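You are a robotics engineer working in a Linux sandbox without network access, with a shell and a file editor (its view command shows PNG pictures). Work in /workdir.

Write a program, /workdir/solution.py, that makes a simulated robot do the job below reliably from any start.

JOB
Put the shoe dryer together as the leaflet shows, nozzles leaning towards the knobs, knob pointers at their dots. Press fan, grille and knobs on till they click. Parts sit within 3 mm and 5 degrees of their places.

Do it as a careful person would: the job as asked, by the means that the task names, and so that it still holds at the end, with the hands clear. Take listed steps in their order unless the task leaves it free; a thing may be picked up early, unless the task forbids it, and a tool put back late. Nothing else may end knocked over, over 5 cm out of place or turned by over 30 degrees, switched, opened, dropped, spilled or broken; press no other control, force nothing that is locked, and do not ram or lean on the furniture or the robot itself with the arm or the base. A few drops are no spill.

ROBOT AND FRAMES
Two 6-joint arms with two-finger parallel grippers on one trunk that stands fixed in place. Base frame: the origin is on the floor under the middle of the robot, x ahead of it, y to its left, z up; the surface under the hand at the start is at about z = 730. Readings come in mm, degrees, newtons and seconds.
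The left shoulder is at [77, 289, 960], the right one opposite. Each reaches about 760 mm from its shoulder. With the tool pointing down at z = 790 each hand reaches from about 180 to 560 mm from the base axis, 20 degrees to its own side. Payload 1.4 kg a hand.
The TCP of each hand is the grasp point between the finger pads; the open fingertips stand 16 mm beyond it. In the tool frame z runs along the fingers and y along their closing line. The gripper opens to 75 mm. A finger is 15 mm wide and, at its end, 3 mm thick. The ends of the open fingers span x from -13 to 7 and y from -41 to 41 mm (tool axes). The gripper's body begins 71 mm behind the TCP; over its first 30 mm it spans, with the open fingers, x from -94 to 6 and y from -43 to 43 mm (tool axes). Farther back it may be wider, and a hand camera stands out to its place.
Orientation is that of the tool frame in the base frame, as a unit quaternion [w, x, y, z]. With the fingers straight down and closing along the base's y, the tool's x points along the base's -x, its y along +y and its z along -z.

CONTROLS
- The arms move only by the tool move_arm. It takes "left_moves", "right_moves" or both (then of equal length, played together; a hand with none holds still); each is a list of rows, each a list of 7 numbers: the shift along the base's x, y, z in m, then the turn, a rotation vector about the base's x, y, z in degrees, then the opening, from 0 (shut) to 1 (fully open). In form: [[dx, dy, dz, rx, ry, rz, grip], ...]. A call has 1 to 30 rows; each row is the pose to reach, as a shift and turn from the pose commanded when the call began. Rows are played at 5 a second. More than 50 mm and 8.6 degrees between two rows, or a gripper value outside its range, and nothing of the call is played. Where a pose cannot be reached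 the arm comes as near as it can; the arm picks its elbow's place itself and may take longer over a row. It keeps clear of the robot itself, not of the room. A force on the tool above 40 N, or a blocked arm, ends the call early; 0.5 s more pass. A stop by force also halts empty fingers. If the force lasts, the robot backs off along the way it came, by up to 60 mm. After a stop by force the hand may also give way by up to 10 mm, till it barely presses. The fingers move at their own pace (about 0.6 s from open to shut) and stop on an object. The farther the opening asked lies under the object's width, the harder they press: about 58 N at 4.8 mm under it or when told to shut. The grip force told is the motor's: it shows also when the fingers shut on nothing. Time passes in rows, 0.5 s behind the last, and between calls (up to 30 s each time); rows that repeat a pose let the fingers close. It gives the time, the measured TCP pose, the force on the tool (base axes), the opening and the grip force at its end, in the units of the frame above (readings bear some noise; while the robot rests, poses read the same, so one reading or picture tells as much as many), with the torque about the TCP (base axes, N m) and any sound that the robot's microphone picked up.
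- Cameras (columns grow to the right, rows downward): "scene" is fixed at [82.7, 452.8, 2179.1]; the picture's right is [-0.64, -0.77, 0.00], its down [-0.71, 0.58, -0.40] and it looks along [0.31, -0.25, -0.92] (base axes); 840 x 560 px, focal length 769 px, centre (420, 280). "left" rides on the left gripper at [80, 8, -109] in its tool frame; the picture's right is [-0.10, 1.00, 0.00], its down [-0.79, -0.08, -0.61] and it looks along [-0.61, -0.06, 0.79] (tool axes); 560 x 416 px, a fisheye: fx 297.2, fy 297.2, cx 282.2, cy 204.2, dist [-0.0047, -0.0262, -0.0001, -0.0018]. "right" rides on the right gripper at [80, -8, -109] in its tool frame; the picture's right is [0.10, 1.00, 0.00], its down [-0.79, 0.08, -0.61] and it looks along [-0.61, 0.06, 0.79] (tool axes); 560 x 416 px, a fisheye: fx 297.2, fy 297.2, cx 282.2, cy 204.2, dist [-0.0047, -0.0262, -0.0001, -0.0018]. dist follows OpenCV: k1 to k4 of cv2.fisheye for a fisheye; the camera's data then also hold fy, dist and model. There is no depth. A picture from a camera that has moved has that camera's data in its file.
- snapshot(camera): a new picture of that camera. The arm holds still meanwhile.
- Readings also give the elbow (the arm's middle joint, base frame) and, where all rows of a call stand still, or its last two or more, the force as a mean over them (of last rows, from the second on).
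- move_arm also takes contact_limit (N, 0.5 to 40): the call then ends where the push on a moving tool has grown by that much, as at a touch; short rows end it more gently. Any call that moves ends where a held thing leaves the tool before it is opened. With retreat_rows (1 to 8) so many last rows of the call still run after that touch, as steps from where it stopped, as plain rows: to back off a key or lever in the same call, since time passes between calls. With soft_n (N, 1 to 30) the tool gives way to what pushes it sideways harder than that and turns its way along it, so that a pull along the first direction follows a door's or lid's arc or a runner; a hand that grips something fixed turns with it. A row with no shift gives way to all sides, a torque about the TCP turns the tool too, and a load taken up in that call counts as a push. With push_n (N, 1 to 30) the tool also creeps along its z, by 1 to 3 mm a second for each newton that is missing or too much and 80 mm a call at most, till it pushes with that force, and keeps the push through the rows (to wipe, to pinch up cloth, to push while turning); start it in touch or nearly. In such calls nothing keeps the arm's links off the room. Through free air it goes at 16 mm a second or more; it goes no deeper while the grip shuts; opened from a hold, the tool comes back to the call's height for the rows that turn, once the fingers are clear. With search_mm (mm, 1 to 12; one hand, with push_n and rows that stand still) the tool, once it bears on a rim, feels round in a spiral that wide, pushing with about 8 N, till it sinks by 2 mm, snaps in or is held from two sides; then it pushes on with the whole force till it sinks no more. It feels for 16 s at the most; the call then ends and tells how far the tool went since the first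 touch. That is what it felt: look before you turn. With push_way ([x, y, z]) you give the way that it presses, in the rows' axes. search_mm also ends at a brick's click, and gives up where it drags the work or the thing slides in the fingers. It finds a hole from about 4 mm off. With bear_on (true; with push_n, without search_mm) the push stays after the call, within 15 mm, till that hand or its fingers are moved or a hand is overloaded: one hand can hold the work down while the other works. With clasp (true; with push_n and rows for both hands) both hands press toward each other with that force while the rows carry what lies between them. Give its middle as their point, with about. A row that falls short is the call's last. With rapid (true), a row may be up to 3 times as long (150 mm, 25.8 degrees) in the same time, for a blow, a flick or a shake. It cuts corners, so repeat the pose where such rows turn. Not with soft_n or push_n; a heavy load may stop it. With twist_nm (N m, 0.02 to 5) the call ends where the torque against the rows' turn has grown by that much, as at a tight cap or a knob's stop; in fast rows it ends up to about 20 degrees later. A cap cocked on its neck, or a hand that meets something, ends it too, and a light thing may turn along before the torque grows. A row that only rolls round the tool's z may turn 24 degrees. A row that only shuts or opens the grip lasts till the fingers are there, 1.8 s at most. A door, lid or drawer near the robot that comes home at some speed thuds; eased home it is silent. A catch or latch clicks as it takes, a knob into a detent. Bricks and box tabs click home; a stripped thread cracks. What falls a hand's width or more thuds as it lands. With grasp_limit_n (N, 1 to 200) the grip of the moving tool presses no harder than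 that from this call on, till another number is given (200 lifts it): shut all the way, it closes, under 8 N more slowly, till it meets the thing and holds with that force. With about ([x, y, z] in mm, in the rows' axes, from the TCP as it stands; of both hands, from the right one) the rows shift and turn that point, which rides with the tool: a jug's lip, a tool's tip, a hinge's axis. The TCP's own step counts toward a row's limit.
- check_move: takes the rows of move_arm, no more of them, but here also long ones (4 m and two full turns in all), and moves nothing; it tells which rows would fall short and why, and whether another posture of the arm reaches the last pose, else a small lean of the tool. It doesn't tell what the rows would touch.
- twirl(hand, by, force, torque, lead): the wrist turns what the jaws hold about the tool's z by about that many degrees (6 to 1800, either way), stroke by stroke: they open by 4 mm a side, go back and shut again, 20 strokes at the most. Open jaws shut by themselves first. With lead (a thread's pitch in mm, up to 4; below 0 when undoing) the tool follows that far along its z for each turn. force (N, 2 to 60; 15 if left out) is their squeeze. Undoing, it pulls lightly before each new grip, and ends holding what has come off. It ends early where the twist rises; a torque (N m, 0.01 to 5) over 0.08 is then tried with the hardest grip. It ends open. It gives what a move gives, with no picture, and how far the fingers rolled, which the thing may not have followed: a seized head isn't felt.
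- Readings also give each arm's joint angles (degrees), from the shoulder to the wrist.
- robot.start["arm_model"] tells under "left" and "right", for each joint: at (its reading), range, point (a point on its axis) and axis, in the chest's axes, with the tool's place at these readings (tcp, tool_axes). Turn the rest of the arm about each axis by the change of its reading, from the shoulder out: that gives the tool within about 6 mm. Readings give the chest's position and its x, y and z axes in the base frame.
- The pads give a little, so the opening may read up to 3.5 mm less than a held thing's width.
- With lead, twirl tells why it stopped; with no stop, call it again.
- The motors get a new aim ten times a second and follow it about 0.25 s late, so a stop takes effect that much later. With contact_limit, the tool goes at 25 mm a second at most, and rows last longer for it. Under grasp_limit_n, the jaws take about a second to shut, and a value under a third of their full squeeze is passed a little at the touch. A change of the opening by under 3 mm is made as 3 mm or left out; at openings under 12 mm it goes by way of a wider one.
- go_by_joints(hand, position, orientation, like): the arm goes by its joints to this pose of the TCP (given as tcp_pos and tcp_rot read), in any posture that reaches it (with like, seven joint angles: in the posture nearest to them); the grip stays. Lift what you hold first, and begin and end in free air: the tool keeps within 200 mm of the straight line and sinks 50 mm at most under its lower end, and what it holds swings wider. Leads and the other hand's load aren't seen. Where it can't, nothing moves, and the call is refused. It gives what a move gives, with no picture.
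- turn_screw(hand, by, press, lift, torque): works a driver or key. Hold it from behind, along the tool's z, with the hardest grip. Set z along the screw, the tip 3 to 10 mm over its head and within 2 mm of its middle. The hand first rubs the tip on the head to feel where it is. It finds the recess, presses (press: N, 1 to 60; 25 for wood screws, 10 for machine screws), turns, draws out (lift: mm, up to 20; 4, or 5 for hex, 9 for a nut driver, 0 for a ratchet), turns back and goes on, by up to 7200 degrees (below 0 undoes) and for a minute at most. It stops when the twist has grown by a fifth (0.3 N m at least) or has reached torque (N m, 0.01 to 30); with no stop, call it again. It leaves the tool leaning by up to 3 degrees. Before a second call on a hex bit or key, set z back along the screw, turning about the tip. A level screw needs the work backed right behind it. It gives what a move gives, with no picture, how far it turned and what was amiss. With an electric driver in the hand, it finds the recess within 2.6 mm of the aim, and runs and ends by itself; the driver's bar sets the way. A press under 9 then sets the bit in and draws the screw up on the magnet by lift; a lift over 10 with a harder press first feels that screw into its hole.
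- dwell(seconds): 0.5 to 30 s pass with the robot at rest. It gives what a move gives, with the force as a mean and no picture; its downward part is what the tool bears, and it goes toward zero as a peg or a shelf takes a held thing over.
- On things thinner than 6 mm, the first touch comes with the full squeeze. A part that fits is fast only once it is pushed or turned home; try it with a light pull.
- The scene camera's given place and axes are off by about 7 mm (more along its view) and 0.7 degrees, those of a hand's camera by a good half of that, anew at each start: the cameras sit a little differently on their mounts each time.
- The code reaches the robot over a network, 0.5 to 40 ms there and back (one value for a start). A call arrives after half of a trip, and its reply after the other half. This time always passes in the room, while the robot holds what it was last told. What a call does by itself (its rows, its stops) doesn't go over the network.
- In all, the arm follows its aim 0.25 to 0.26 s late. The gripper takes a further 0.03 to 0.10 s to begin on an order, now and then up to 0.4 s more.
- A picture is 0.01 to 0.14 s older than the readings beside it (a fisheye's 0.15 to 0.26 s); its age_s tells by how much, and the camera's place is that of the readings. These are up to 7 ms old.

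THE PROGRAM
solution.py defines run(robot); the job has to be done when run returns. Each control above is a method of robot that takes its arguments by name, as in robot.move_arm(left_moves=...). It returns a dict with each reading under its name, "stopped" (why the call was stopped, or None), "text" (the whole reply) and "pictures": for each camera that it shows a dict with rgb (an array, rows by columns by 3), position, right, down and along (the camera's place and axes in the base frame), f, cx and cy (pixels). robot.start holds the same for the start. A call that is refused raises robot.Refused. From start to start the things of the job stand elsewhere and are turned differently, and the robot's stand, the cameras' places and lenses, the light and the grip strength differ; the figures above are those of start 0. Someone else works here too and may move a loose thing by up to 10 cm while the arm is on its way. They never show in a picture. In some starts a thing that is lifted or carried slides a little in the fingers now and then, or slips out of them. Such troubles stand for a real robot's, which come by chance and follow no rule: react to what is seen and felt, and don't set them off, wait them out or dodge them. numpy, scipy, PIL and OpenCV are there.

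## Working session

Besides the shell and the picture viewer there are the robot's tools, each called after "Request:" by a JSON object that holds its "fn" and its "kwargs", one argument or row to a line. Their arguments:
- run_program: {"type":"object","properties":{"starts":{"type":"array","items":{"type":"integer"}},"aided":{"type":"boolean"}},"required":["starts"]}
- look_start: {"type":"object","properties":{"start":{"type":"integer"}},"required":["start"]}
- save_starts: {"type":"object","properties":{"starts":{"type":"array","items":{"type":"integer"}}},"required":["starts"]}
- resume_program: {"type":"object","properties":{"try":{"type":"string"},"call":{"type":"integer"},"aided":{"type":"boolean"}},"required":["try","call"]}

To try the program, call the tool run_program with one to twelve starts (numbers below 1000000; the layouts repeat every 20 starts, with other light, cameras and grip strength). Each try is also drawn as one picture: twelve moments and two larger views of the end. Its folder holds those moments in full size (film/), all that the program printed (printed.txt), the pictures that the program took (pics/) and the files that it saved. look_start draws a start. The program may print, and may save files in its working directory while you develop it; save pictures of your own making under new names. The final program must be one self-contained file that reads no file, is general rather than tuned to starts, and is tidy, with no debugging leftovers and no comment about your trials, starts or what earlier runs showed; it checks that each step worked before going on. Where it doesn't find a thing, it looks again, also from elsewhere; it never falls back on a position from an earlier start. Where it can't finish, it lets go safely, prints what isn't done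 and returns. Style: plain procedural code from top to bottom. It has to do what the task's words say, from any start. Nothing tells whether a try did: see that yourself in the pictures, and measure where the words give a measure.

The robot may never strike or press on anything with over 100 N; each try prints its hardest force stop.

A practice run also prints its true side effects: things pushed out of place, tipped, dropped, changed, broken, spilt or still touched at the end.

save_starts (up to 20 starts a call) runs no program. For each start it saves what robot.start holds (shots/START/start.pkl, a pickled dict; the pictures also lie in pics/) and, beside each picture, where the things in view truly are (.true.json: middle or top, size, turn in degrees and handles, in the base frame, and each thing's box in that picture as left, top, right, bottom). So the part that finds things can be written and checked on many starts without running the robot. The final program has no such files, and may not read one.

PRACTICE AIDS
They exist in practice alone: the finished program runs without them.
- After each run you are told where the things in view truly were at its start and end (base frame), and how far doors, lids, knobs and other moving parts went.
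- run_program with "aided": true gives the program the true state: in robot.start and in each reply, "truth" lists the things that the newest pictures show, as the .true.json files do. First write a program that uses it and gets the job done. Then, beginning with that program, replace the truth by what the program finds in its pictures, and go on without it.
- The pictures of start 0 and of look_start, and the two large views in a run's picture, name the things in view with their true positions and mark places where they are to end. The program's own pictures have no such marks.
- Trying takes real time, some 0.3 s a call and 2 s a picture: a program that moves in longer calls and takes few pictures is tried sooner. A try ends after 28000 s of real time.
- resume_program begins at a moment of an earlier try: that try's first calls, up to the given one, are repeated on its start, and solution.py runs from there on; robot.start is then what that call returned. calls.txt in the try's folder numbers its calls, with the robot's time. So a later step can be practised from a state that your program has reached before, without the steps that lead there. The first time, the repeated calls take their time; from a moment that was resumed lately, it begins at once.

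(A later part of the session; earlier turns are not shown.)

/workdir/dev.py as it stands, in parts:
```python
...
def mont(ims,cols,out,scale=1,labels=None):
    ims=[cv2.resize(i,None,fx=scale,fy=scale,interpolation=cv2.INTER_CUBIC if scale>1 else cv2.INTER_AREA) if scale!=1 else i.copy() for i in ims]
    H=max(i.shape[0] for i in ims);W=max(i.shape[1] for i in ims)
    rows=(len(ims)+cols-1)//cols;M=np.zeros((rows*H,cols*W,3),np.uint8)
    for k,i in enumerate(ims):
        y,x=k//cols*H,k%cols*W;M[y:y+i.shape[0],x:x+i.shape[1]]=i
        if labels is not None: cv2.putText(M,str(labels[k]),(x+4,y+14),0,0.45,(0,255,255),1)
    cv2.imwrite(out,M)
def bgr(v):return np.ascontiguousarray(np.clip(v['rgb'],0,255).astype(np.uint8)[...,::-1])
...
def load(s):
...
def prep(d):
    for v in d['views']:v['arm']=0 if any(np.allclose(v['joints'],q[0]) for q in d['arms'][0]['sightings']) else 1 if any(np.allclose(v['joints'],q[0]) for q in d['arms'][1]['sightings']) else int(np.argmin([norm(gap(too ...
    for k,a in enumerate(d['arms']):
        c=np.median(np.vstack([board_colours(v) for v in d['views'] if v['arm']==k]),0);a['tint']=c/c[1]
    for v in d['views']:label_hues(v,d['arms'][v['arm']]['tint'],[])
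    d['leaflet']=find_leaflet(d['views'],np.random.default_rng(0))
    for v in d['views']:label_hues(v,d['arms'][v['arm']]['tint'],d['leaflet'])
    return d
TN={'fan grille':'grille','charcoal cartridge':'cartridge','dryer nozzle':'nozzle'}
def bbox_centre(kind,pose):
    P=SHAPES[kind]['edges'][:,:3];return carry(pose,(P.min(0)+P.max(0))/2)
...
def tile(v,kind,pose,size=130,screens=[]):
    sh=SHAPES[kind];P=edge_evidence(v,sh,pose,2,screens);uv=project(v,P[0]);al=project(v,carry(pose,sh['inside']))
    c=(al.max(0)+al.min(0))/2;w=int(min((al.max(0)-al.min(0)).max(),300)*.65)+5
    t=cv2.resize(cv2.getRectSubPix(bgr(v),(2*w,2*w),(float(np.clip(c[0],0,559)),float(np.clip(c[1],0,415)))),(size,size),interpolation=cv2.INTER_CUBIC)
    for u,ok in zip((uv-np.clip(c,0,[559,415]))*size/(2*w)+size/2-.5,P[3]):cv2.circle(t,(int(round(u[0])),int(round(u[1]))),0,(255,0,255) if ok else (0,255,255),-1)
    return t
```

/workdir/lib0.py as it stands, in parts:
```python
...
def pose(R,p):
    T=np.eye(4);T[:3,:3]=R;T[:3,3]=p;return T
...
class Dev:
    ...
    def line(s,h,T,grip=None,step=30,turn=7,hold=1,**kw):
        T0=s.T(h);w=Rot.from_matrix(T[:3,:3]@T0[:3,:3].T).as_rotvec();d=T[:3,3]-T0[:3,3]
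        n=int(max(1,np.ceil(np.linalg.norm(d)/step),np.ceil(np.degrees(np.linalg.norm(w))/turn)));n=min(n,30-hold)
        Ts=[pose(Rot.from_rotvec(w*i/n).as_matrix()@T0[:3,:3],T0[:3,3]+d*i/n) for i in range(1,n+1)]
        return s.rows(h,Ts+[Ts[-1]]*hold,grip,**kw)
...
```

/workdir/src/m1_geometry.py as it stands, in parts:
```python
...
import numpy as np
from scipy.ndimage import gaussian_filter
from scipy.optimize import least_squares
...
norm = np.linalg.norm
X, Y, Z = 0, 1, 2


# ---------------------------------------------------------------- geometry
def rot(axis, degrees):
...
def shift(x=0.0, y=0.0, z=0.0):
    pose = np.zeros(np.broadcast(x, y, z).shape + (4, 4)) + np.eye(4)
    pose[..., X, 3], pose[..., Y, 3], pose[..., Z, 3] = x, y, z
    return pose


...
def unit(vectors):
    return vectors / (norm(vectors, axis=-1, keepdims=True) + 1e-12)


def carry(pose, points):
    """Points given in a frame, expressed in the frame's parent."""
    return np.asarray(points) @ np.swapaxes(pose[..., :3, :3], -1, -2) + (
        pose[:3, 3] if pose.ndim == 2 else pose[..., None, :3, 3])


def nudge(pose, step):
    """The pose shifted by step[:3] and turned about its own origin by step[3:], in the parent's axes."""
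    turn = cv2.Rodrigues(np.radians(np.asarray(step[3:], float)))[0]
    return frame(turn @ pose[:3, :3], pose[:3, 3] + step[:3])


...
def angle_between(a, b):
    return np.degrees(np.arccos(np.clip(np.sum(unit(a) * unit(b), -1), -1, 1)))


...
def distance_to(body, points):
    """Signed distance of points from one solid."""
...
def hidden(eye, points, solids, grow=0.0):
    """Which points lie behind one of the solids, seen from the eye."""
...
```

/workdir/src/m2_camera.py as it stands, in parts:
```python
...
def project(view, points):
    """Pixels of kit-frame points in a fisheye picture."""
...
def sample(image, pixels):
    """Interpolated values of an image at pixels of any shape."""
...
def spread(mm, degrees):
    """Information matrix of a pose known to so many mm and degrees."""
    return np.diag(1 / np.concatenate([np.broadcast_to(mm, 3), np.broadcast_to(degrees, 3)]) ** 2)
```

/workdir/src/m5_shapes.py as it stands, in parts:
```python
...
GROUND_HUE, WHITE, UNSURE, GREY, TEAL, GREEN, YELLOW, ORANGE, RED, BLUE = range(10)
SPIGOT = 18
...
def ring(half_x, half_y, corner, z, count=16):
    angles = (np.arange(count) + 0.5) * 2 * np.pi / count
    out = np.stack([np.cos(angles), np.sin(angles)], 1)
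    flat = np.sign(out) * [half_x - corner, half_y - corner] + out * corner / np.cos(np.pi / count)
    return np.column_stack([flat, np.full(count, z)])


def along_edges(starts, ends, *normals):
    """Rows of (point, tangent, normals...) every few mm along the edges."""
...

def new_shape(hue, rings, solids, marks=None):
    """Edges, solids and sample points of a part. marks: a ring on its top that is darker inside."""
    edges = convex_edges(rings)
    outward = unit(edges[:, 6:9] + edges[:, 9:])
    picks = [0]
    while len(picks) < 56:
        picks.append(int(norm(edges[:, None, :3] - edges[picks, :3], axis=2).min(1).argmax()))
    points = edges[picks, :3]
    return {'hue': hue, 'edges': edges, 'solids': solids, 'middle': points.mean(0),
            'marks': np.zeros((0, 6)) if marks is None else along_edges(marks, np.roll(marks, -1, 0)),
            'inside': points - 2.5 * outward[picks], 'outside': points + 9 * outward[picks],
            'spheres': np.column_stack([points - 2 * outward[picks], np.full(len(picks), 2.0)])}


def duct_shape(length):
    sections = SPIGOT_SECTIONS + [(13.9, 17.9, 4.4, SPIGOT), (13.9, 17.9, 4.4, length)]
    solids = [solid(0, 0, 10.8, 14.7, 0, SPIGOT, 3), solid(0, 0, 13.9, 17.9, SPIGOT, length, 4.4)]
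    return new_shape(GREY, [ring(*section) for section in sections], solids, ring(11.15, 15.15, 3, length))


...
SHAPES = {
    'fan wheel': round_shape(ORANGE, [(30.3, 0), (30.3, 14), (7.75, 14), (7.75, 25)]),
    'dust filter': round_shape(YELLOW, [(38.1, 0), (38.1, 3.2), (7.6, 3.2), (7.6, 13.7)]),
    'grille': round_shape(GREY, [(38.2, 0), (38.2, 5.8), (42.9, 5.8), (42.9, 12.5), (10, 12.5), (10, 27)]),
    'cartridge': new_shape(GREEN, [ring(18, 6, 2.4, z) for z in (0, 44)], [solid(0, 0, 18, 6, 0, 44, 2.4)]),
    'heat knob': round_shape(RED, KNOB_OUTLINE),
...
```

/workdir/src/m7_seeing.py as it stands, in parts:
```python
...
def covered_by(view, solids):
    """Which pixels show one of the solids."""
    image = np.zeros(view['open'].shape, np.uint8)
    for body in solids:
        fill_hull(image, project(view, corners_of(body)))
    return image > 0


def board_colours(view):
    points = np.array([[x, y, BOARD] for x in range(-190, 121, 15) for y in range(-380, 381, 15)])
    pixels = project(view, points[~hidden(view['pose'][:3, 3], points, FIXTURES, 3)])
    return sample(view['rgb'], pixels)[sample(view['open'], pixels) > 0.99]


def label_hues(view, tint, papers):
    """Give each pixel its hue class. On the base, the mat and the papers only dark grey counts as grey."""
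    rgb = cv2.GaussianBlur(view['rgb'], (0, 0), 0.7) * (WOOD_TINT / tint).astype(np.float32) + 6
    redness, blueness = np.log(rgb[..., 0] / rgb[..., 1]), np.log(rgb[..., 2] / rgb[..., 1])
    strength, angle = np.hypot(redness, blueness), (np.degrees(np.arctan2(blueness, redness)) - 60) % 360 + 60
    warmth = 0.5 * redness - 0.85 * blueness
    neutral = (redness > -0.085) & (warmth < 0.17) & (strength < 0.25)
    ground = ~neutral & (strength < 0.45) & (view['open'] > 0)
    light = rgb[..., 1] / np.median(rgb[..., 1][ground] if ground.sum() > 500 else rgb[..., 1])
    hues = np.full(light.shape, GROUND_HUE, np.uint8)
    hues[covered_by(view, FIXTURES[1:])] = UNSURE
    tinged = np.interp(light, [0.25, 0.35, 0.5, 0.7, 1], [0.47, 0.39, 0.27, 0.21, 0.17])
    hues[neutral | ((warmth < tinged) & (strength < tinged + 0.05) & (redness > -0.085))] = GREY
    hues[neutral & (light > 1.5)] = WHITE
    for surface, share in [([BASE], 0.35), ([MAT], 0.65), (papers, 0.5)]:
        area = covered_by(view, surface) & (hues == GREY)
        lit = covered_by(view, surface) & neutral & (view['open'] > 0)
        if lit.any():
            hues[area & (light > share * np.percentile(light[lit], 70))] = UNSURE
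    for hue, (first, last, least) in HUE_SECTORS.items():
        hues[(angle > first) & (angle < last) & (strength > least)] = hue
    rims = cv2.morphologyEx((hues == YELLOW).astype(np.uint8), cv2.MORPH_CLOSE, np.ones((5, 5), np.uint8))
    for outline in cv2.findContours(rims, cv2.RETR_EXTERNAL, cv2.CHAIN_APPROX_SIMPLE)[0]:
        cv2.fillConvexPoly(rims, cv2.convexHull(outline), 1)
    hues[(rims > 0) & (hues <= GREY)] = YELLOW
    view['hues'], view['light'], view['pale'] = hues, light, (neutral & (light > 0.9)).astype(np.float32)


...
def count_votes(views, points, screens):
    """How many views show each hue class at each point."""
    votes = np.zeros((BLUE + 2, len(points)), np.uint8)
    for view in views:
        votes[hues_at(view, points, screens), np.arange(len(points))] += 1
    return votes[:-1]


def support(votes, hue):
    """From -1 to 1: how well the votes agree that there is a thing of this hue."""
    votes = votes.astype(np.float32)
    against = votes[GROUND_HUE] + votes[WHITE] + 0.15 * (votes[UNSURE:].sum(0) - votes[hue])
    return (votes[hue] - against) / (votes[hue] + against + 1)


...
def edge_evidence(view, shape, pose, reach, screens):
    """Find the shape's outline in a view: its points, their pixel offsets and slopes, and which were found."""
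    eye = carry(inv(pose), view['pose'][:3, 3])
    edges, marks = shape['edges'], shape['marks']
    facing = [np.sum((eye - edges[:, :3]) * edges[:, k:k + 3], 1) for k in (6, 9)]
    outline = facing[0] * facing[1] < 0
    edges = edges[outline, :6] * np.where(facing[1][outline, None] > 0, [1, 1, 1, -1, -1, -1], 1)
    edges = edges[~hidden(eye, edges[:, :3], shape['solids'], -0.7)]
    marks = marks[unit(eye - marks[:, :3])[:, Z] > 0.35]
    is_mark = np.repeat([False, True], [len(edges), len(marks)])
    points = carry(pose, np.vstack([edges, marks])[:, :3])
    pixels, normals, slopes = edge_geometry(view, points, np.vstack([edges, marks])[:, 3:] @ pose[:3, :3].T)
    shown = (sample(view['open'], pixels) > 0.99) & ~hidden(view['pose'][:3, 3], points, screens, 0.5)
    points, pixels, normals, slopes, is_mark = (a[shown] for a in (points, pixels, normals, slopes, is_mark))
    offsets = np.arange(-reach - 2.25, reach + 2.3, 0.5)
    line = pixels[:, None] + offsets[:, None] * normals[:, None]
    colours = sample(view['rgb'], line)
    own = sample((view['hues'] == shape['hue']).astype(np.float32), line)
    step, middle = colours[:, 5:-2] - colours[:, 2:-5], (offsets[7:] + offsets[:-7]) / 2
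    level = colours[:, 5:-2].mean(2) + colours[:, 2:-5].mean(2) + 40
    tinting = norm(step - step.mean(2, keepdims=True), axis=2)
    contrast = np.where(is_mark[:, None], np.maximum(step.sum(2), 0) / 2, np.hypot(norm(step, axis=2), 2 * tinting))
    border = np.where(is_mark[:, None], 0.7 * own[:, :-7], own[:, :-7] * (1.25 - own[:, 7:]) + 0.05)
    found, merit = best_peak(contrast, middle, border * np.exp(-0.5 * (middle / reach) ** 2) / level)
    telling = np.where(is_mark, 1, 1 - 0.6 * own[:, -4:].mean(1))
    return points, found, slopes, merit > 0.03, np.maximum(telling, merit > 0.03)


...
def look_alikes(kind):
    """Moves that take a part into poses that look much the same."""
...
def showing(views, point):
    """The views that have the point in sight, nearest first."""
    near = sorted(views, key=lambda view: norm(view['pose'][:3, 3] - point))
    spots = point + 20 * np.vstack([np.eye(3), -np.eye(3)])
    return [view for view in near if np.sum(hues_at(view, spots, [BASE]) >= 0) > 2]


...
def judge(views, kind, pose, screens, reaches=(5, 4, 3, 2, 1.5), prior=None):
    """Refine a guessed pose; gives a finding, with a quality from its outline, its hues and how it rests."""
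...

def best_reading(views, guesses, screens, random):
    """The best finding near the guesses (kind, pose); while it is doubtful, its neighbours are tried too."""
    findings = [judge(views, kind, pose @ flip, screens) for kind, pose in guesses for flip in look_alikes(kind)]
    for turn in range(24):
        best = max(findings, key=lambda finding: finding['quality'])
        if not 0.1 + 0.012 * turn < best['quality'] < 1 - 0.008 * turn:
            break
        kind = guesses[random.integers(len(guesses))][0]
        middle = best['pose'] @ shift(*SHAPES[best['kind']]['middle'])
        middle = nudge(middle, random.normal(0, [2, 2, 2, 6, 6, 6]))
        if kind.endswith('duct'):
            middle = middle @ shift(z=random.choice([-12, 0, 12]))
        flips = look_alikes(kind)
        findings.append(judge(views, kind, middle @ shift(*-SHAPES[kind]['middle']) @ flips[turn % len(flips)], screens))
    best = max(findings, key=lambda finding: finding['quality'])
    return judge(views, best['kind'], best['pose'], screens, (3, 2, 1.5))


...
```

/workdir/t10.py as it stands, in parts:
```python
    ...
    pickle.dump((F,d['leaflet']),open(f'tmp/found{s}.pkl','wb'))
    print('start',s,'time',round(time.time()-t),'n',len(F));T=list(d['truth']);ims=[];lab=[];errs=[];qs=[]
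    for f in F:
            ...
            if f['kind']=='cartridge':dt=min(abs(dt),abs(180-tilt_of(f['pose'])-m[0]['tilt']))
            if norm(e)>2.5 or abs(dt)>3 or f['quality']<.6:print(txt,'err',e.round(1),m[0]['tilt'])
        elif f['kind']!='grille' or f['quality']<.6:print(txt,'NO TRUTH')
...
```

```bash
cd /workdir && cat >> dev.py <<'E'
def tile2(v,kind,pose,size=260,screens=[],reach=2):
    sh=SHAPES[kind];P=edge_evidence(v,sh,pose,reach,screens);uv=project(v,P[0]);al=project(v,carry(pose,sh['inside']))
    c=np.clip((al.max(0)+al.min(0))/2,0,[559,415]);w=int(min((al.max(0)-al.min(0)).max(),300)*.65)+5
    t=cv2.resize(cv2.getRectSubPix(bgr(v),(2*w,2*w),(float(c[0]),float(c[1]))),(size,size),interpolation=cv2.INTER_CUBIC)
    if len(uv):
        n=unit((project(v,P[0]+0.05*unit(P[2]))-uv))
        for u,u2,ok in zip((uv-c)*size/(2*w)+size/2-.5,(uv+n*P[1][:,None]-c)*size/(2*w)+size/2-.5,P[3]):
            if ok:cv2.line(t,tuple(np.round(u).astype(int)),tuple(np.round(u2).astype(int)),(255,0,255),1)
            cv2.circle(t,tuple(np.round(u).astype(int)),0,(0,0,255) if ok else (0,255,255),-1)
    return t
E
cat > t19.py <<'E'
from dev import *
ims=[];lab=[]
for s,c in((0,(204,66,-55)),(1,(-72,465,-55)),(2,(53,476,-55)),(14,(-62,488,-55))):
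    d=prep(load(s));c=np.array(c,float);t=min(d['truth'],key=lambda t:norm(t['c']-c));W=showing(d['views'],c)[:9];print(t)
    k='long duct';best=None
    for yaw in range(0,360,15):
        p=shift(*t['c'])@rot(Z,yaw)@rot(Y,90)@rot(Z,90*(t['c'][2]>-53))@shift(z=-51.5)
        f=judge(W,k,p,FIXTURES+d['leaflet'],prior=spread(.1,8))
        if best is None or f['quality']>best['quality']:best=f
    print(best['quality'],best['fit'],len(W),bbox_centre(k,best['pose'])-t['c'])
    r=[tile2(v,k,best['pose'],260,FIXTURES+d['leaflet'],3) for v in W[:6]];ims+=r+[r[0]*0]*(6-len(r))
mont(ims,6,'tmp/a.png')
E
python3 t19.py
```

```text
{'name': 'long duct', 'centre': [703.0, 57.0, 744.0], 'size': [36.0, 28.0, 103.0], 'yaw': 63.0, 'tilt': 90, 'foot_top_z': [730.0, 758.0], 'box': [256, 270, 290, 308], 'c': array([204.,  66., -55.])}
0.5642561489712683 0.3859480122100798 9 [-0.04 -0.3  -0.05]
{'name': 'long duct', 'centre': [377.0, 506.0, 744.0], 'size': [36.0, 28.0, 103.0], 'yaw': 23.0, 'tilt': 90, 'foot_top_z': [730.0, 758.0], 'box': [422, 86, 489, 144], 'c': array([-72., 465., -55.])}
0.750819504552837 0.5049197229680973 5 [-0.19 -0.05 -0.07]
{'name': 'long duct', 'centre': [452.0, 417.0, 744.0], 'size': [36.0, 28.0, 103.0], 'yaw': 5.0, 'tilt': 90, 'foot_top_z': [730.0, 758.0], 'box': [474, 169, 527, 202], 'c': array([ 53., 476., -55.])}
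0.5808027234374951 0.4072854292094181 8 [ 0.24  0.13 -0.03]
{'name': 'long duct', 'centre': [437.0, 529.0, 744.0], 'size': [36.0, 28.0, 103.0], 'yaw': -151.0, 'tilt': 90, 'foot_top_z': [730.0, 758.0], 'box': [471, 124, 527, 179], 'c': array([-62., 488., -55.])}
0.5863607990113682 0.40463726395048566 6 [-0.33 -0.15  0.02]
```

View /workdir/tmp/a.png

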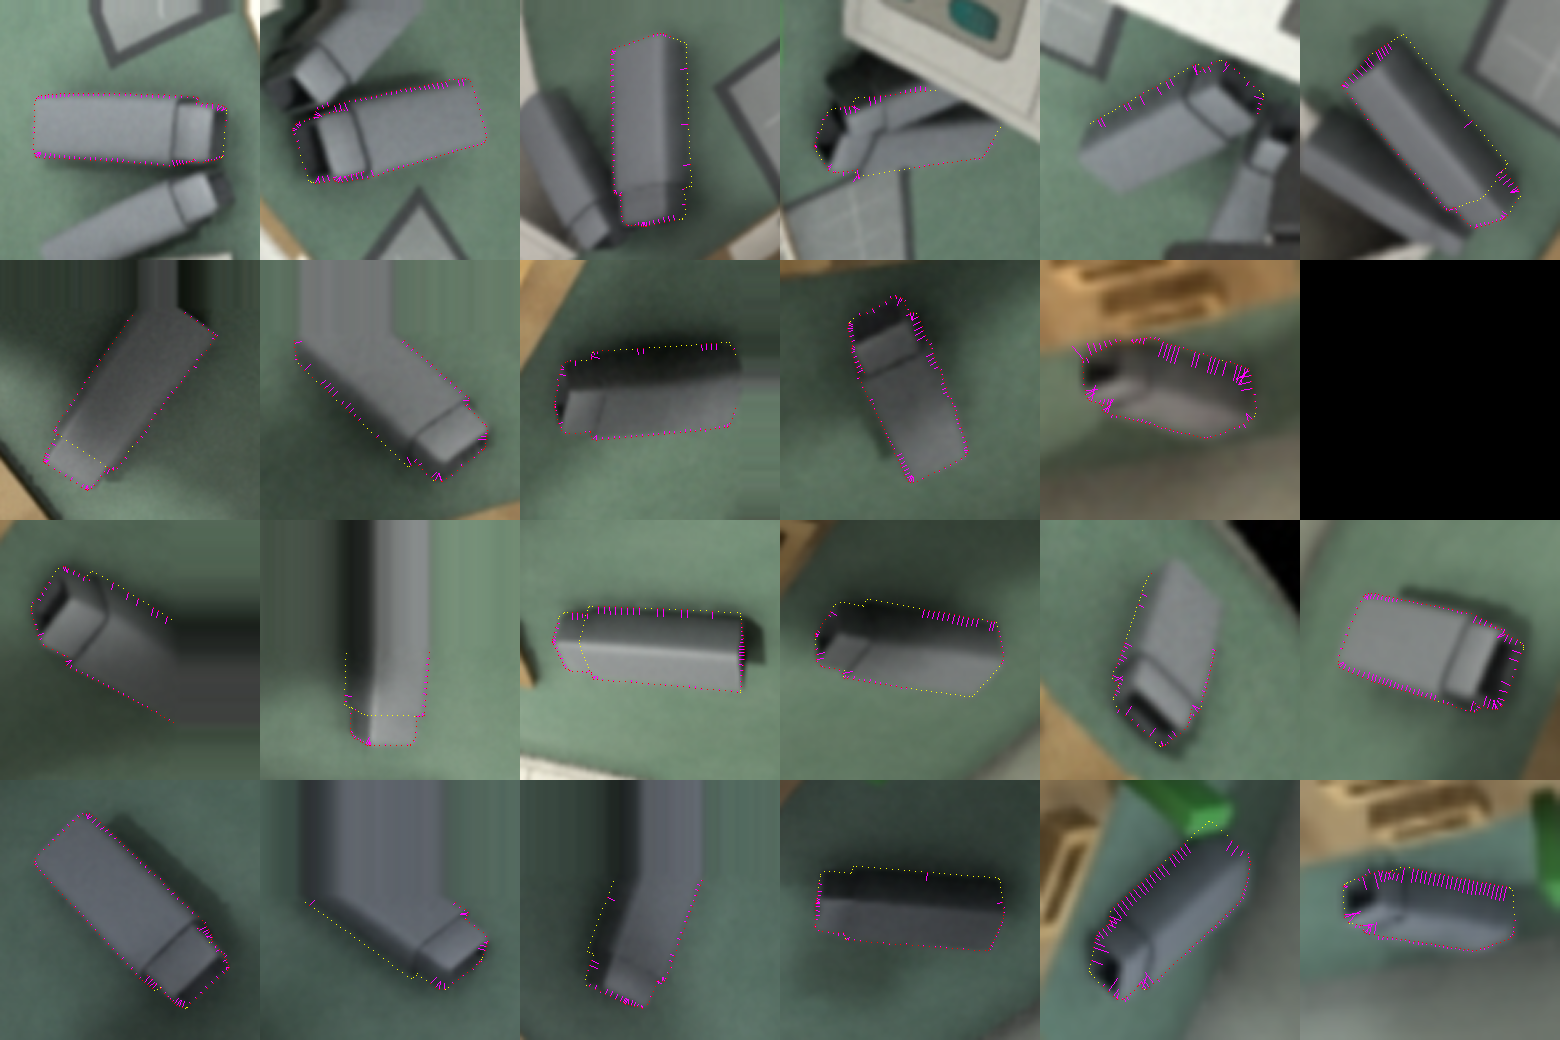

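```bash
cd /workdir && python3 - <<'E'
s=open('src/m5_shapes.py').read()
s=s.replace('''def new_shape(hue, rings, solids, marks=None):
    """Edges, solids and sample points of a part. marks: a ring on its top that is darker inside."""
''','''def box_creases(half_x, half_y, corner, bottom, top):
    """Rows of (point, tangent, lighter face's normal, darker face's normal) on a prism's edges, both ways."""
    middle, half = np.array([0, 0, (bottom + top) / 2]), np.array([half_x, half_y, (top - bottom) / 2])
    normals = np.vstack([np.eye(3), -np.eye(3)])
    light, dark = np.transpose([(a, b) for a in normals for b in normals if a @ b == 0], (1, 0, 2))
    way = np.cross(dark, light)
    centres = middle + (light + dark) * (half - 0.3 * corner * np.abs(way[:, Z:]))
    return along_edges(centres - way * (half - corner), centres + way * (half - corner), light, dark)


def new_shape(hue, rings, solids, marks=np.zeros((0, 12))):
    """Edges, solids and sample points of a part. marks: edges within the outline, as from box_creases."""
''')
s=s.replace("""'middle': points.mean(0),
            'marks': np.zeros((0, 6)) if marks is None else along_edges(marks, np.roll(marks, -1, 0)),
""","""'middle': points.mean(0), 'marks': marks,
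""")
s=s.replace("""    return new_shape(GREY, [ring(*section) for section in sections], solids, ring(11.15, 15.15, 3, length))
""","""    mouth, up = ring(11.15, 15.15, 3, length), np.tile([0, 0, 1], (16, 1))
    body, spigot = box_creases(13.9, 17.9, 4.4, SPIGOT, length), box_creases(10.3, 14.2, 3, 0, SPIGOT)
    marks = np.vstack([along_edges(mouth, np.roll(mouth, -1, 0), up, up), body, spigot[spigot[:, Z] == 0]])
    return new_shape(GREY, [ring(*section) for section in sections], solids, marks)
""")
open('src/m5_shapes.py','w').write(s)
s=open('src/m7_seeing.py').read()
s=s.replace("""    edges = edges[~hidden(eye, edges[:, :3], shape['solids'], -0.7)]
    marks = marks[unit(eye - marks[:, :3])[:, Z] > 0.35]
""","""    edges = edges[~hidden(eye, edges[:, :3], shape['solids'], -0.7)]
    if shape['hue'] == GREY:
        edges = edges[carry(pose, edges[:, :3])[:, Z] > TABLE + 6]
    rays, light, dark = unit(eye - marks[:, :3]), marks[:, 6:9], marks[:, 9:]
    shaded = ((light - dark) @ pose[Z, :3] > 0.6) | np.all(light == dark, 1)
    marks = marks[shaded & (np.sum(rays * light, 1) > 0.3) & (np.sum(rays * dark, 1) > 0.3), :6]
""")
s=s.replace("""    hues[covered_by(view, FIXTURES[1:])] = UNSURE
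""","""    hues[covered_by(view, FIXTURES[1:]) | ((light < 0.45) & (redness < 0))] = UNSURE
""")
open('src/m7_seeing.py','w').write(s)
s=open('t10.py').read()
s=s.replace("'n',len(F));","'n',len(F),'grille',[round(f['quality'],2) for f in F if f['kind']=='grille']);").replace("f['quality']<.6:print(txt,'err'","f['quality']<.7:print(txt,'err'")
open('t10.py','w').write(s)
E
python3 t19.py | grep -v name; export OMP_NUM_THREADS=1 OPENBLAS_NUM_THREADS=1; (python3 t10.py 0 1 2 3 4 > tmp/o1.txt 2>&1 & python3 t10.py 8 9 14 17 19 > tmp/o2.txt 2>&1; wait); cat tmp/o1.txt tmp/o2.txt
```

```text
0.6885152821012973 0.507955661840105 9 [ 0.04  0.07 -0.11]
0.8457378468648832 0.5828431493775289 5 [-0.23 -0.07 -0.05]
0.7446720184444692 0.5724316196202542 8 [-0.13  0.02 -0.03]
0.7868884145405872 0.6101807407227142 6 [-0.31 -0.13 -0.03]
start 0 time 42 n 17 grille [np.float64(0.86)]
  long duct   q 0.59 fit 0.28 c [-42. 344.  -7.] tilt 177 err [2.3 1.1 0.1] 0
  mean [ 0.3   0.16 -0.01] sd [0.64 0.49 0.43] q [0.59 0.88]
start 1 time 32 n 17 grille [np.float64(1.03)]
  long duct   q 0.56 fit 0.28 c [-45. 215.  -6.] tilt 7 err [ 0.6  0.3 -0.1] 6
  mean [0.07 0.01 0.02] sd [0.43 0.45 0.45] q [0.56 0.98]
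start 2 time 40 n 17 grille [np.float64(1.0)]
  long duct   q 0.69 fit 0.44 c [175.  89. -55.] tilt 90 err [ 0.2 -1.2 -0.2] 90
  mean [-0.07 -0.06  0.07] sd [0.49 0.6  0.58] q [0.69 0.86]
start 3 time 37 n 16 grille [np.float64(1.0)]
  long duct   q 0.70 fit 0.46 c [165. 318. -51.] tilt 94 err [ 1.2 -0.2 -0.4] 94
  dust filter q 0.50 fit 0.38 c [-155. -378.  -48.] tilt 18 NO TRUTH
  MISSED fan wheel [ 171. -195.  -57.] 0
  mean [ 0.43 -0.1  -0.01] sd [0.42 0.55 0.45] q [0.7  0.93]
start 4 time 51 n 21 grille [np.float64(1.03)]
  long duct   q 0.65 fit 0.46 c [ 80. 270.  12.] tilt 180 NO TRUTH
  cartridge   q 0.64 fit 0.50 c [116. 235. -30.] tilt 122 NO TRUTH
  long duct   q 0.61 fit 0.31 c [-69. 319.  -1.] tilt 0 err [-1.6  0.3  6.3] 0
  long duct   q 0.56 fit 0.35 c [-155.  215.   -6.] tilt 54 NO TRUTH
  dust filter q 0.52 fit 0.37 c [-193. -327.  -38.] tilt 19 NO TRUTH
  long duct   q 0.48 fit 0.42 c [318. 466. -51.] tilt 78 NO TRUTH
  nozzle      q 0.48 fit 0.29 c [ 106. -249.  -15.] tilt 97 NO TRUTH
  MISSED long duct [ 79. 270.  -5.] 0
  MISSED dryer nozzle [ 102. -280.  -15.] 0
  mean [ 0.12 -0.11  0.74] sd [0.88 0.51 1.64] q [0.61 0.88]
start 8 time 42 n 18 grille [np.float64(0.9)]
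  long duct   q 0.68 fit 0.45 c [-48. 171.  -6.] tilt 0 err [-0.  -0.   0.7] 0
  short duct  q 0.63 fit 0.40 c [-68. 269. -19.] tilt 0 err [0.5 0.7 0.1] 0
  fan wheel   q 0.54 fit 0.43 c [ 112. -511.  -40.] tilt 33 NO TRUTH
  long duct   q 0.52 fit 0.36 c [194. 324. -42.] tilt 102 NO TRUTH
  MISSED long duct [174. 323. -45.] 77
  mean [0.01 0.02 0.05] sd [0.38 0.43 0.66] q [0.63 0.91]
start 9 time 43 n 15 grille [np.float64(1.05)]
  MISSED long duct [196. 418. -51.] 90
  MISSED fan wheel [-140. -179.  -46.] 0
  mean [ 0.14 -0.12  0.01] sd [0.37 0.53 0.44] q [0.72 0.87]
start 14 time 44 n 16 grille [np.float64(1.04)]
  long duct   q 0.60 fit 0.37 c [-60. 490. -53.] tilt 90 err [1.5 1.9 2.1] 90
  MISSED long duct [173. 300. -39.] 74
  mean [0.24 0.15 0.23] sd [0.51 0.57 0.61] q [0.6  1.01]
start 17 time 39 n 19 grille [np.float64(1.05)]
  cartridge   q 1.05 fit 0.69 c [-117.  433.  -63.] tilt 94 err [ 0.   0.7 -0.1] 90
  nozzle      q 0.67 fit 0.53 c [ -12. -379.  -14.] tilt 5 err [-0.2  0.8  0.2] 4
  nozzle      q 0.56 fit 0.46 c [  16. -279.   11.] tilt 92 NO TRUTH
  short duct  q 0.48 fit 0.27 c [-134.  197.  -33.] tilt 90 NO TRUTH
  mean [0.27 0.07 0.04] sd [0.37 0.53 0.49] q [0.67 0.93]
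start 19 time 40 n 17 grille [np.float64(0.91)]
  long duct   q 0.61 fit 0.42 c [171.  70. -36.] tilt 68 err [ 0.2  0.4 -0.4] 68
  long duct   q 0.49 fit 0.26 c [ 51. 471. -50.] tilt 91 err [-0.4  1.5  5. ] 90
  mean [0.07 0.09 0.47] sd [0.56 0.49 1.23] q [0.49 0.87]
```

```bash
cd /workdir && cat > t19.py <<'E'
from dev import *
ims=[];lab=[];a=list(map(float,sys.argv[1:]));rg=np.random.default_rng(0)
for s,x,y in zip(a[::3],a[1::3],a[2::3]):
    d=prep(load(int(s)));t=min(d['truth'],key=lambda t:norm(t['c'][:2]-[x,y]));W=showing(d['views'],t['c'])[:9]
    k=TN.get(t['name'],t['name']);best=None
    for yaw in range(0,360,20):
      for roll in (0,90) if t['tilt']>20 else (0,):
        p=shift(*t['c'])@rot(Z,yaw)@rot(Y,t['tilt'])@rot(Z,roll)@shift(*-bbox_centre(k,np.eye(4)))
        f=judge(W,k,p,FIXTURES+d['leaflet'],prior=spread(.3,8))
        if best is None or f['quality']>best['quality']:best=f
    f=judge(W,k,best['pose'],FIXTURES+d['leaflet'])
    ins=support(count_votes(W,carry(f['pose'],SHAPES[k]['inside']),[BASE]),SHAPES[k]['hue']).mean()
    print(s,k,t['c'],'q %.2f fit %.2f free q %.2f ins %.2f'%(best['quality'],best['fit'],f['quality'],ins),len(W),bbox_centre(k,f['pose'])-t['c'])
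    r=[tile2(v,k,best['pose'],220,FIXTURES+d['leaflet'],3) for v in W[:7]];ims+=r+[r[0]*0]*(7-len(r))
mont(ims,7,'tmp/a.png')
E
python3 t19.py 0 -44 343 1 -45 215 4 79 270 9 196 418 9 -140 -179 14 173 300 19 51 469
```

```text
0.0 long duct [-44. 343.  -7.] q 0.95 fit 0.59 free q 0.96 ins 0.88 9 [0.03 0.12 0.8 ]
1.0 long duct [-46. 215.  -6.] q 0.82 fit 0.52 free q 0.82 ins 0.75 9 [0.07 0.16 0.27]
4.0 long duct [ 79. 270.  -5.] q 0.83 fit 0.58 free q 0.83 ins 0.68 9 [-0.05  0.2   0.46]
9.0 long duct [196. 418. -51.] q 0.58 fit 0.41 free q 0.59 ins 0.45 9 [ 1.12  1.07 -1.09]
9.0 fan wheel [-140. -179.  -46.] q 0.44 fit 0.37 free q 0.43 ins 0.14 9 [ 0.16 -0.16  0.31]
14.0 long duct [173. 300. -39.] q 0.48 fit 0.33 free q 0.46 ins 0.45 9 [2.54 0.06 0.27]
19.0 long duct [ 51. 469. -55.] q 0.85 fit 0.59 free q 0.89 ins 0.61 8 [ 1.15  1.24 -0.79]
```

View /workdir/tmp/a.png

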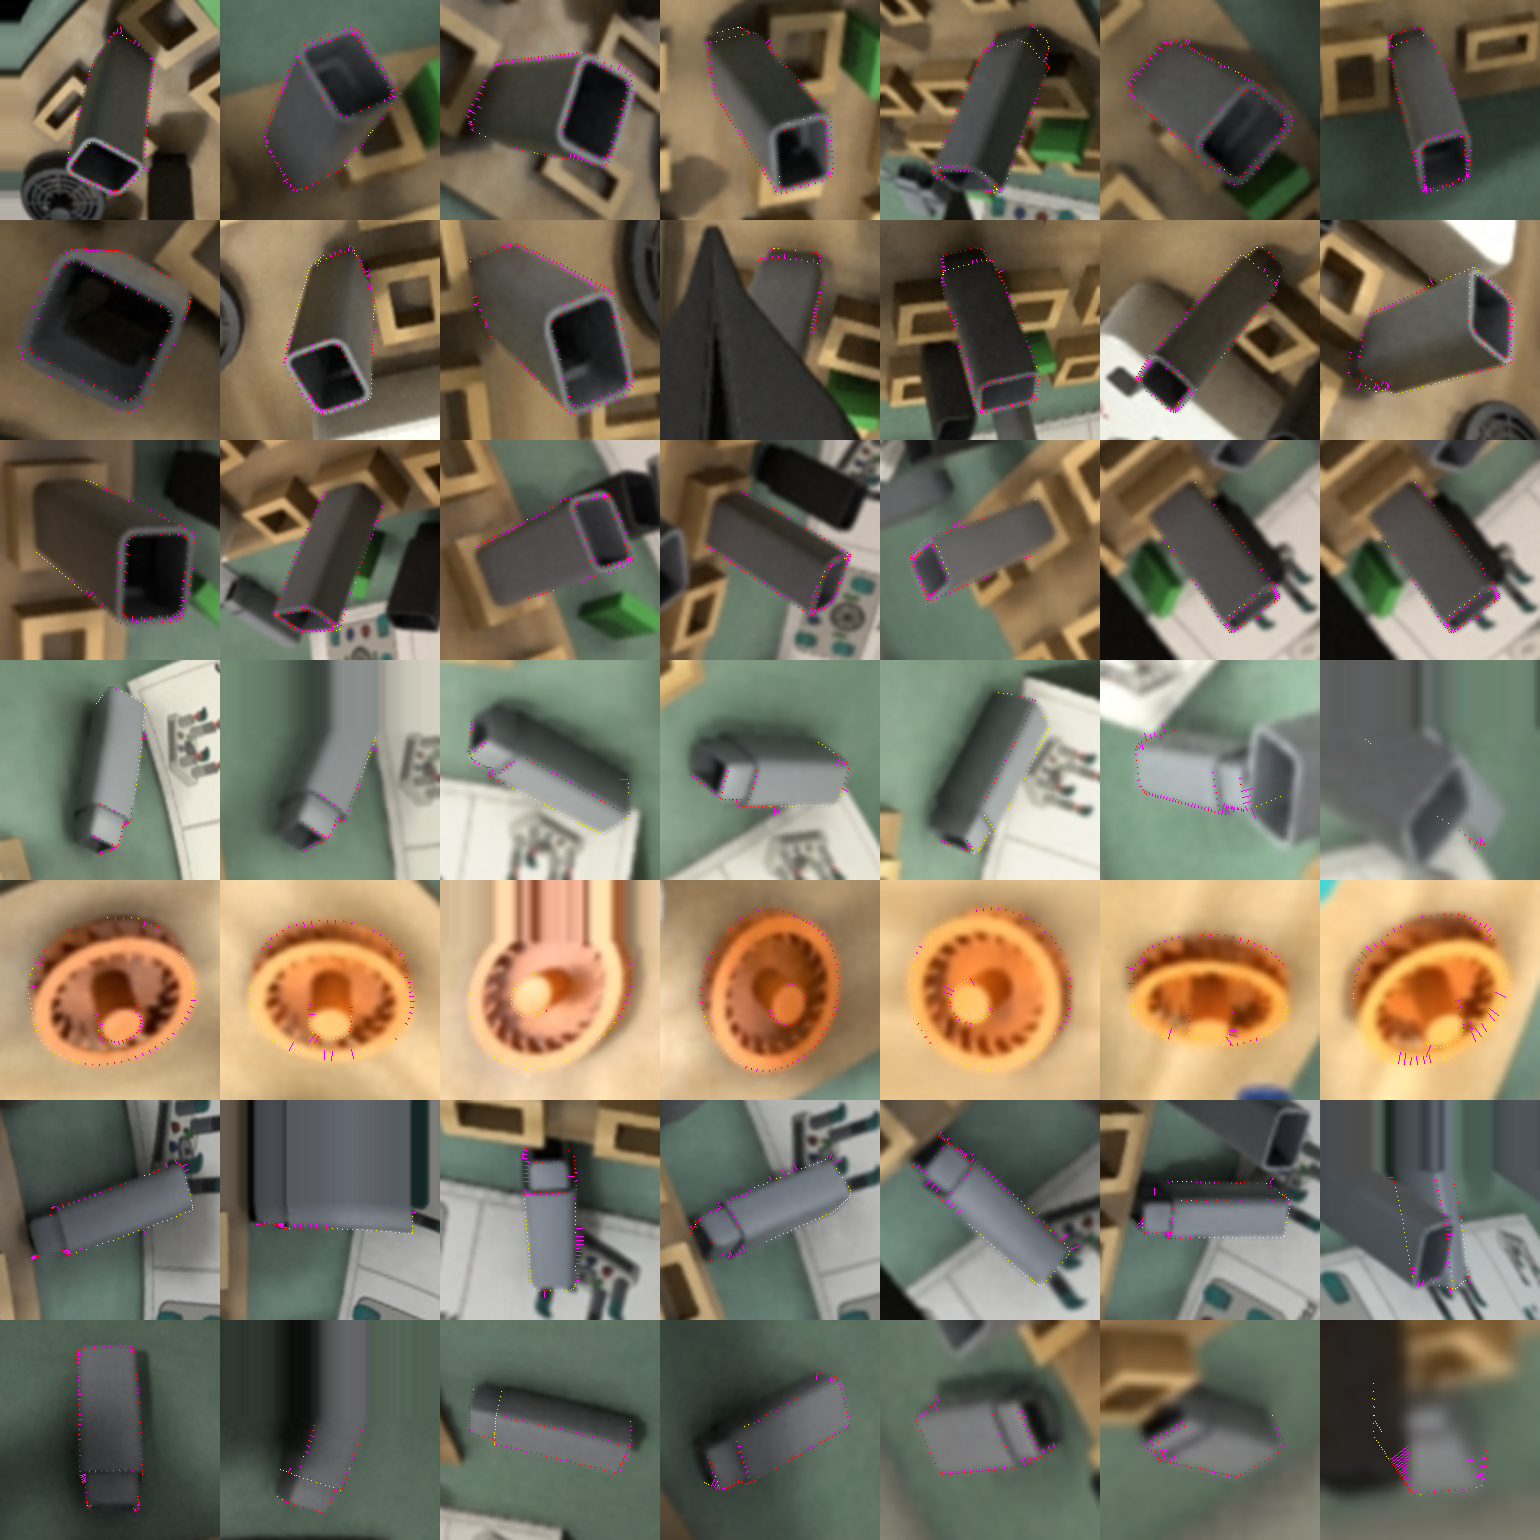

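```bash
cd /workdir && python3 - <<'E'
s=open('src/m5_shapes.py').read()
s=s.replace("""    marks = np.vstack([along_edges(mouth, np.roll(mouth, -1, 0), up, up), body, spigot[spigot[:, Z] == 0]])
""","""    creases = np.vstack([body, spigot[spigot[:, Z] == 0]])
    marks = np.vstack([along_edges(mouth, np.roll(mouth, -1, 0), up, up), creases[creases[:, 8] == 0]])
""")
open('src/m5_shapes.py','w').write(s)
s=open('src/m7_seeing.py').read()
s=s.replace("""    return sample(view['rgb'], pixels)[sample(view['open'], pixels) > 0.99]
""","""    colours = sample(view['rgb'], pixels)
    return colours[(sample(view['open'], pixels) > 0.99) & (colours.max(1) < 240)]
""")
s=s.replace("| ((light < 0.45) & (redness < 0))] = UNSURE","| ((light < 0.45) & (redness < 0)) | (view['rgb'][..., 0] > 245)] = UNSURE")
s=s.replace("(papers, 0.5)]","(papers, 0.7)]")
s=s.replace("""    own = sample((view['hues'] == shape['hue']).astype(np.float32), line)
""","""    column, row = np.moveaxis(np.clip(np.rint(line), 0, np.array(view['open'].shape[::-1]) - 1).astype(int), -1, 0)
    hues = view['hues'][row, column]
    own = uniform_filter1d((hues == shape['hue']) + 0.4 * (hues == UNSURE), 3, axis=1)
""")
s=s.replace('''def best_reading(''','''def settled(kind, pose):
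    """The pose laid level on its nearest side and put down on the table or the board."""
    middle = pose @ shift(*SHAPES[kind]['middle'])
    axis = middle[:3, np.abs(middle[Z, :3]).argmax()]
    axis = axis * np.sign(axis[Z])
    middle = nudge(middle, np.concatenate([[0, 0, 0], unit(np.cross(axis, UP)) * angle_between(axis, UP)]))
    pose = middle @ shift(*-SHAPES[kind]['middle'])
    points = carry(pose, SHAPES[kind]['edges'][:, :3])
    return shift(z=-min(distance_to(body, points + 100 * UP).min() - 100 for body in GROUND)) @ pose


def best_reading(''')
s=s.replace("""            middle = middle @ shift(z=random.choice([-12, 0, 12]))
        flips = look_alikes(kind)
        findings.append(judge(views, kind, middle @ shift(*-SHAPES[kind]['middle']) @ flips[turn % len(flips)], screens))
""","""            middle = middle @ shift(z=random.choice([-12, 0, 12])) @ rot(Z, random.normal(0, 25))
        flips = look_alikes(kind)
        pose = middle @ shift(*-SHAPES[kind]['middle']) @ flips[turn % len(flips)]
        findings.append(judge(views, kind, settled(kind, pose) if turn // 4 % 2 == 0 else pose, screens))
""")
s=s.replace("""        kind = guesses[random.integers(len(guesses))][0]
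""","""        kind = random.choice([best['kind']] + [kind for kind, _ in guesses if kind.endswith('duct')])
""")
open('src/m7_seeing.py','w').write(s)
s=open('src/m1_geometry.py').read()
s=s.replace("import gaussian_filter","import gaussian_filter, uniform_filter1d").replace("X, Y, Z = 0, 1, 2\n","X, Y, Z = 0, 1, 2\nUP = np.array([0, 0, 1.0])\n")
open('src/m1_geometry.py','w').write(s)
E
export OMP_NUM_THREADS=1 OPENBLAS_NUM_THREADS=1; (python3 t10.py 0 1 2 3 4 5 6 7 8 9 > tmp/o1.txt 2>&1 & python3 t10.py 10 11 12 13 14 15 16 17 18 19 > tmp/o2.txt 2>&1; wait); cat tmp/o1.txt tmp/o2.txt | grep -v '  mean'
```

```text
start 0 time 41 n 17 grille [np.float64(0.87)]
start 1 time 41 n 17 grille [np.float64(1.04)]
start 2 time 45 n 17 grille [np.float64(0.99)]
start 3 time 40 n 16 grille [np.float64(1.0)]
  long duct   q 0.46 fit 0.26 c [171. 196. -34.] tilt 62 NO TRUTH
  MISSED fan wheel [ 171. -195.  -57.] 0
start 4 time 45 n 20 grille [np.float64(1.02)]
  cartridge   q 0.66 fit 0.45 c [114. 234. -27.] tilt 123 NO TRUTH
  long duct   q 0.58 fit 0.56 c [288. 460. -47.] tilt 93 NO TRUTH
  dust filter q 0.54 fit 0.34 c [-191. -325.  -38.] tilt 21 NO TRUTH
start 5 time 35 n 18 grille [np.float64(0.95)]
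  fan wheel   q 0.63 fit 0.53 c [-185. -237.  -46.] tilt 0 err [0.2 0.2 0. ] 0
  fan wheel   q 0.52 fit 0.42 c [ 108. -505.  -38.] tilt 37 NO TRUTH
start 6 time 37 n 17 grille [np.float64(1.03)]
start 7 time 35 n 16 grille [np.float64(0.98)]
  MISSED fan wheel [156. -98. -57.] 0
start 8 time 42 n 18 grille [np.float64(0.91)]
  short duct  q 0.64 fit 0.42 c [-68. 269. -19.] tilt 0 err [0.7 0.6 0.2] 0
  fan wheel   q 0.47 fit 0.37 c [ 127. -522.  -57.] tilt 158 NO TRUTH
start 9 time 52 n 18 grille [np.float64(1.05)]
  long duct   q 0.54 fit 0.50 c [294. 143. -29.] tilt 106 NO TRUTH
start 10 time 40 n 18 grille [np.float64(0.95)]
  dust filter q 0.52 fit 0.38 c [-171. -350.  -47.] tilt 2 NO TRUTH
start 11 time 57 n 17 grille [np.float64(0.92)]
start 12 time 44 n 15 grille [np.float64(0.83)]
  long duct   q 0.67 fit 0.41 c [ 46. 263. -31.] tilt 78 err [ 1.3  0.5 -0.7] 76
  short duct  q 0.64 fit 0.54 c [187.  98. -57.] tilt 88 err [ 1.3 -0.2 -1.8] 90
  MISSED long duct [-55. 483. -51.] 90
  MISSED short duct [204. 226. -55.] 90
start 13 time 35 n 18 grille [np.float64(1.01)]
  fan wheel   q 0.52 fit 0.40 c [ 127. -477.  -53.] tilt 158 NO TRUTH
start 14 time 45 n 18 grille [np.float64(1.04)]
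  fan wheel   q 0.50 fit 0.35 c [ 132. -516.  -52.] tilt 163 NO TRUTH
start 15 time 43 n 18 grille [np.float64(1.07)]
  long duct   q 0.79 fit 0.57 c [191. 221. -52.] tilt 91 NO TRUTH
  fan wheel   q 0.53 fit 0.41 c [ 118. -476.  -38.] tilt 30 NO TRUTH
  fan wheel   q 0.45 fit 0.37 c [ 138. -490.  -57.] tilt 153 NO TRUTH
  MISSED long duct [ -4. 434. -55.] 90
  MISSED short duct [178. 223. -51.] 90
start 16 time 37 n 16 grille [np.float64(0.93)]
  MISSED long duct [174. 155. -44.] 74
start 17 time 39 n 18 grille [np.float64(1.05)]
  cartridge   q 1.05 fit 0.69 c [-117.  433.  -63.] tilt 94 err [ 0.   0.7 -0. ] 90
  long duct   q 0.50 fit 0.47 c [315.  67. -32.] tilt 113 NO TRUTH
  nozzle      q 0.46 fit 0.51 c [  53. -278.  -13.] tilt 9 NO TRUTH
  MISSED dryer nozzle [ -12. -380.  -14.] 4
start 18 time 36 n 17 grille [np.float64(0.97)]
  long duct   q 0.76 fit 0.60 c [191. 261. -55.] tilt 90 NO TRUTH
  MISSED short duct [178. 265. -55.] 90
start 19 time 40 n 17 grille [np.float64(0.93)]
```

```bash
cd /workdir && python3 t19.py 3 171 -195 12 -55 483 12 204 226 15 -4 434 15 178 223 16 174 155 17 -12 -380
```

```text
3.0 fan wheel [ 171. -195.  -57.] q 0.98 fit 0.72 free q 0.97 ins 0.66 8 [ 0.23 -0.26  0.76]
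12.0 long duct [-55. 483. -51.] q 0.50 fit 0.39 free q 0.54 ins 0.30 5 [-0.69  1.32  0.28]
12.0 short duct [204. 226. -55.] q 0.67 fit 0.58 free q 0.73 ins 0.57 9 [ 1.3  -0.02 -1.43]
15.0 long duct [ -4. 434. -55.] q 0.76 fit 0.51 free q 0.76 ins 0.60 8 [ 0.    0.05 -0.54]
15.0 short duct [178. 223. -51.] q 0.75 fit 0.62 free q 0.77 ins 0.69 9 [ 0.23  0.44 -0.39]
16.0 long duct [174. 155. -44.] q 0.62 fit 0.44 free q 0.63 ins 0.51 9 [0.61 0.53 0.12]
17.0 nozzle [ -12. -380.  -14.] q 0.68 fit 0.53 free q 0.67 ins 0.37 9 [-0.29  0.78  0.26]
```

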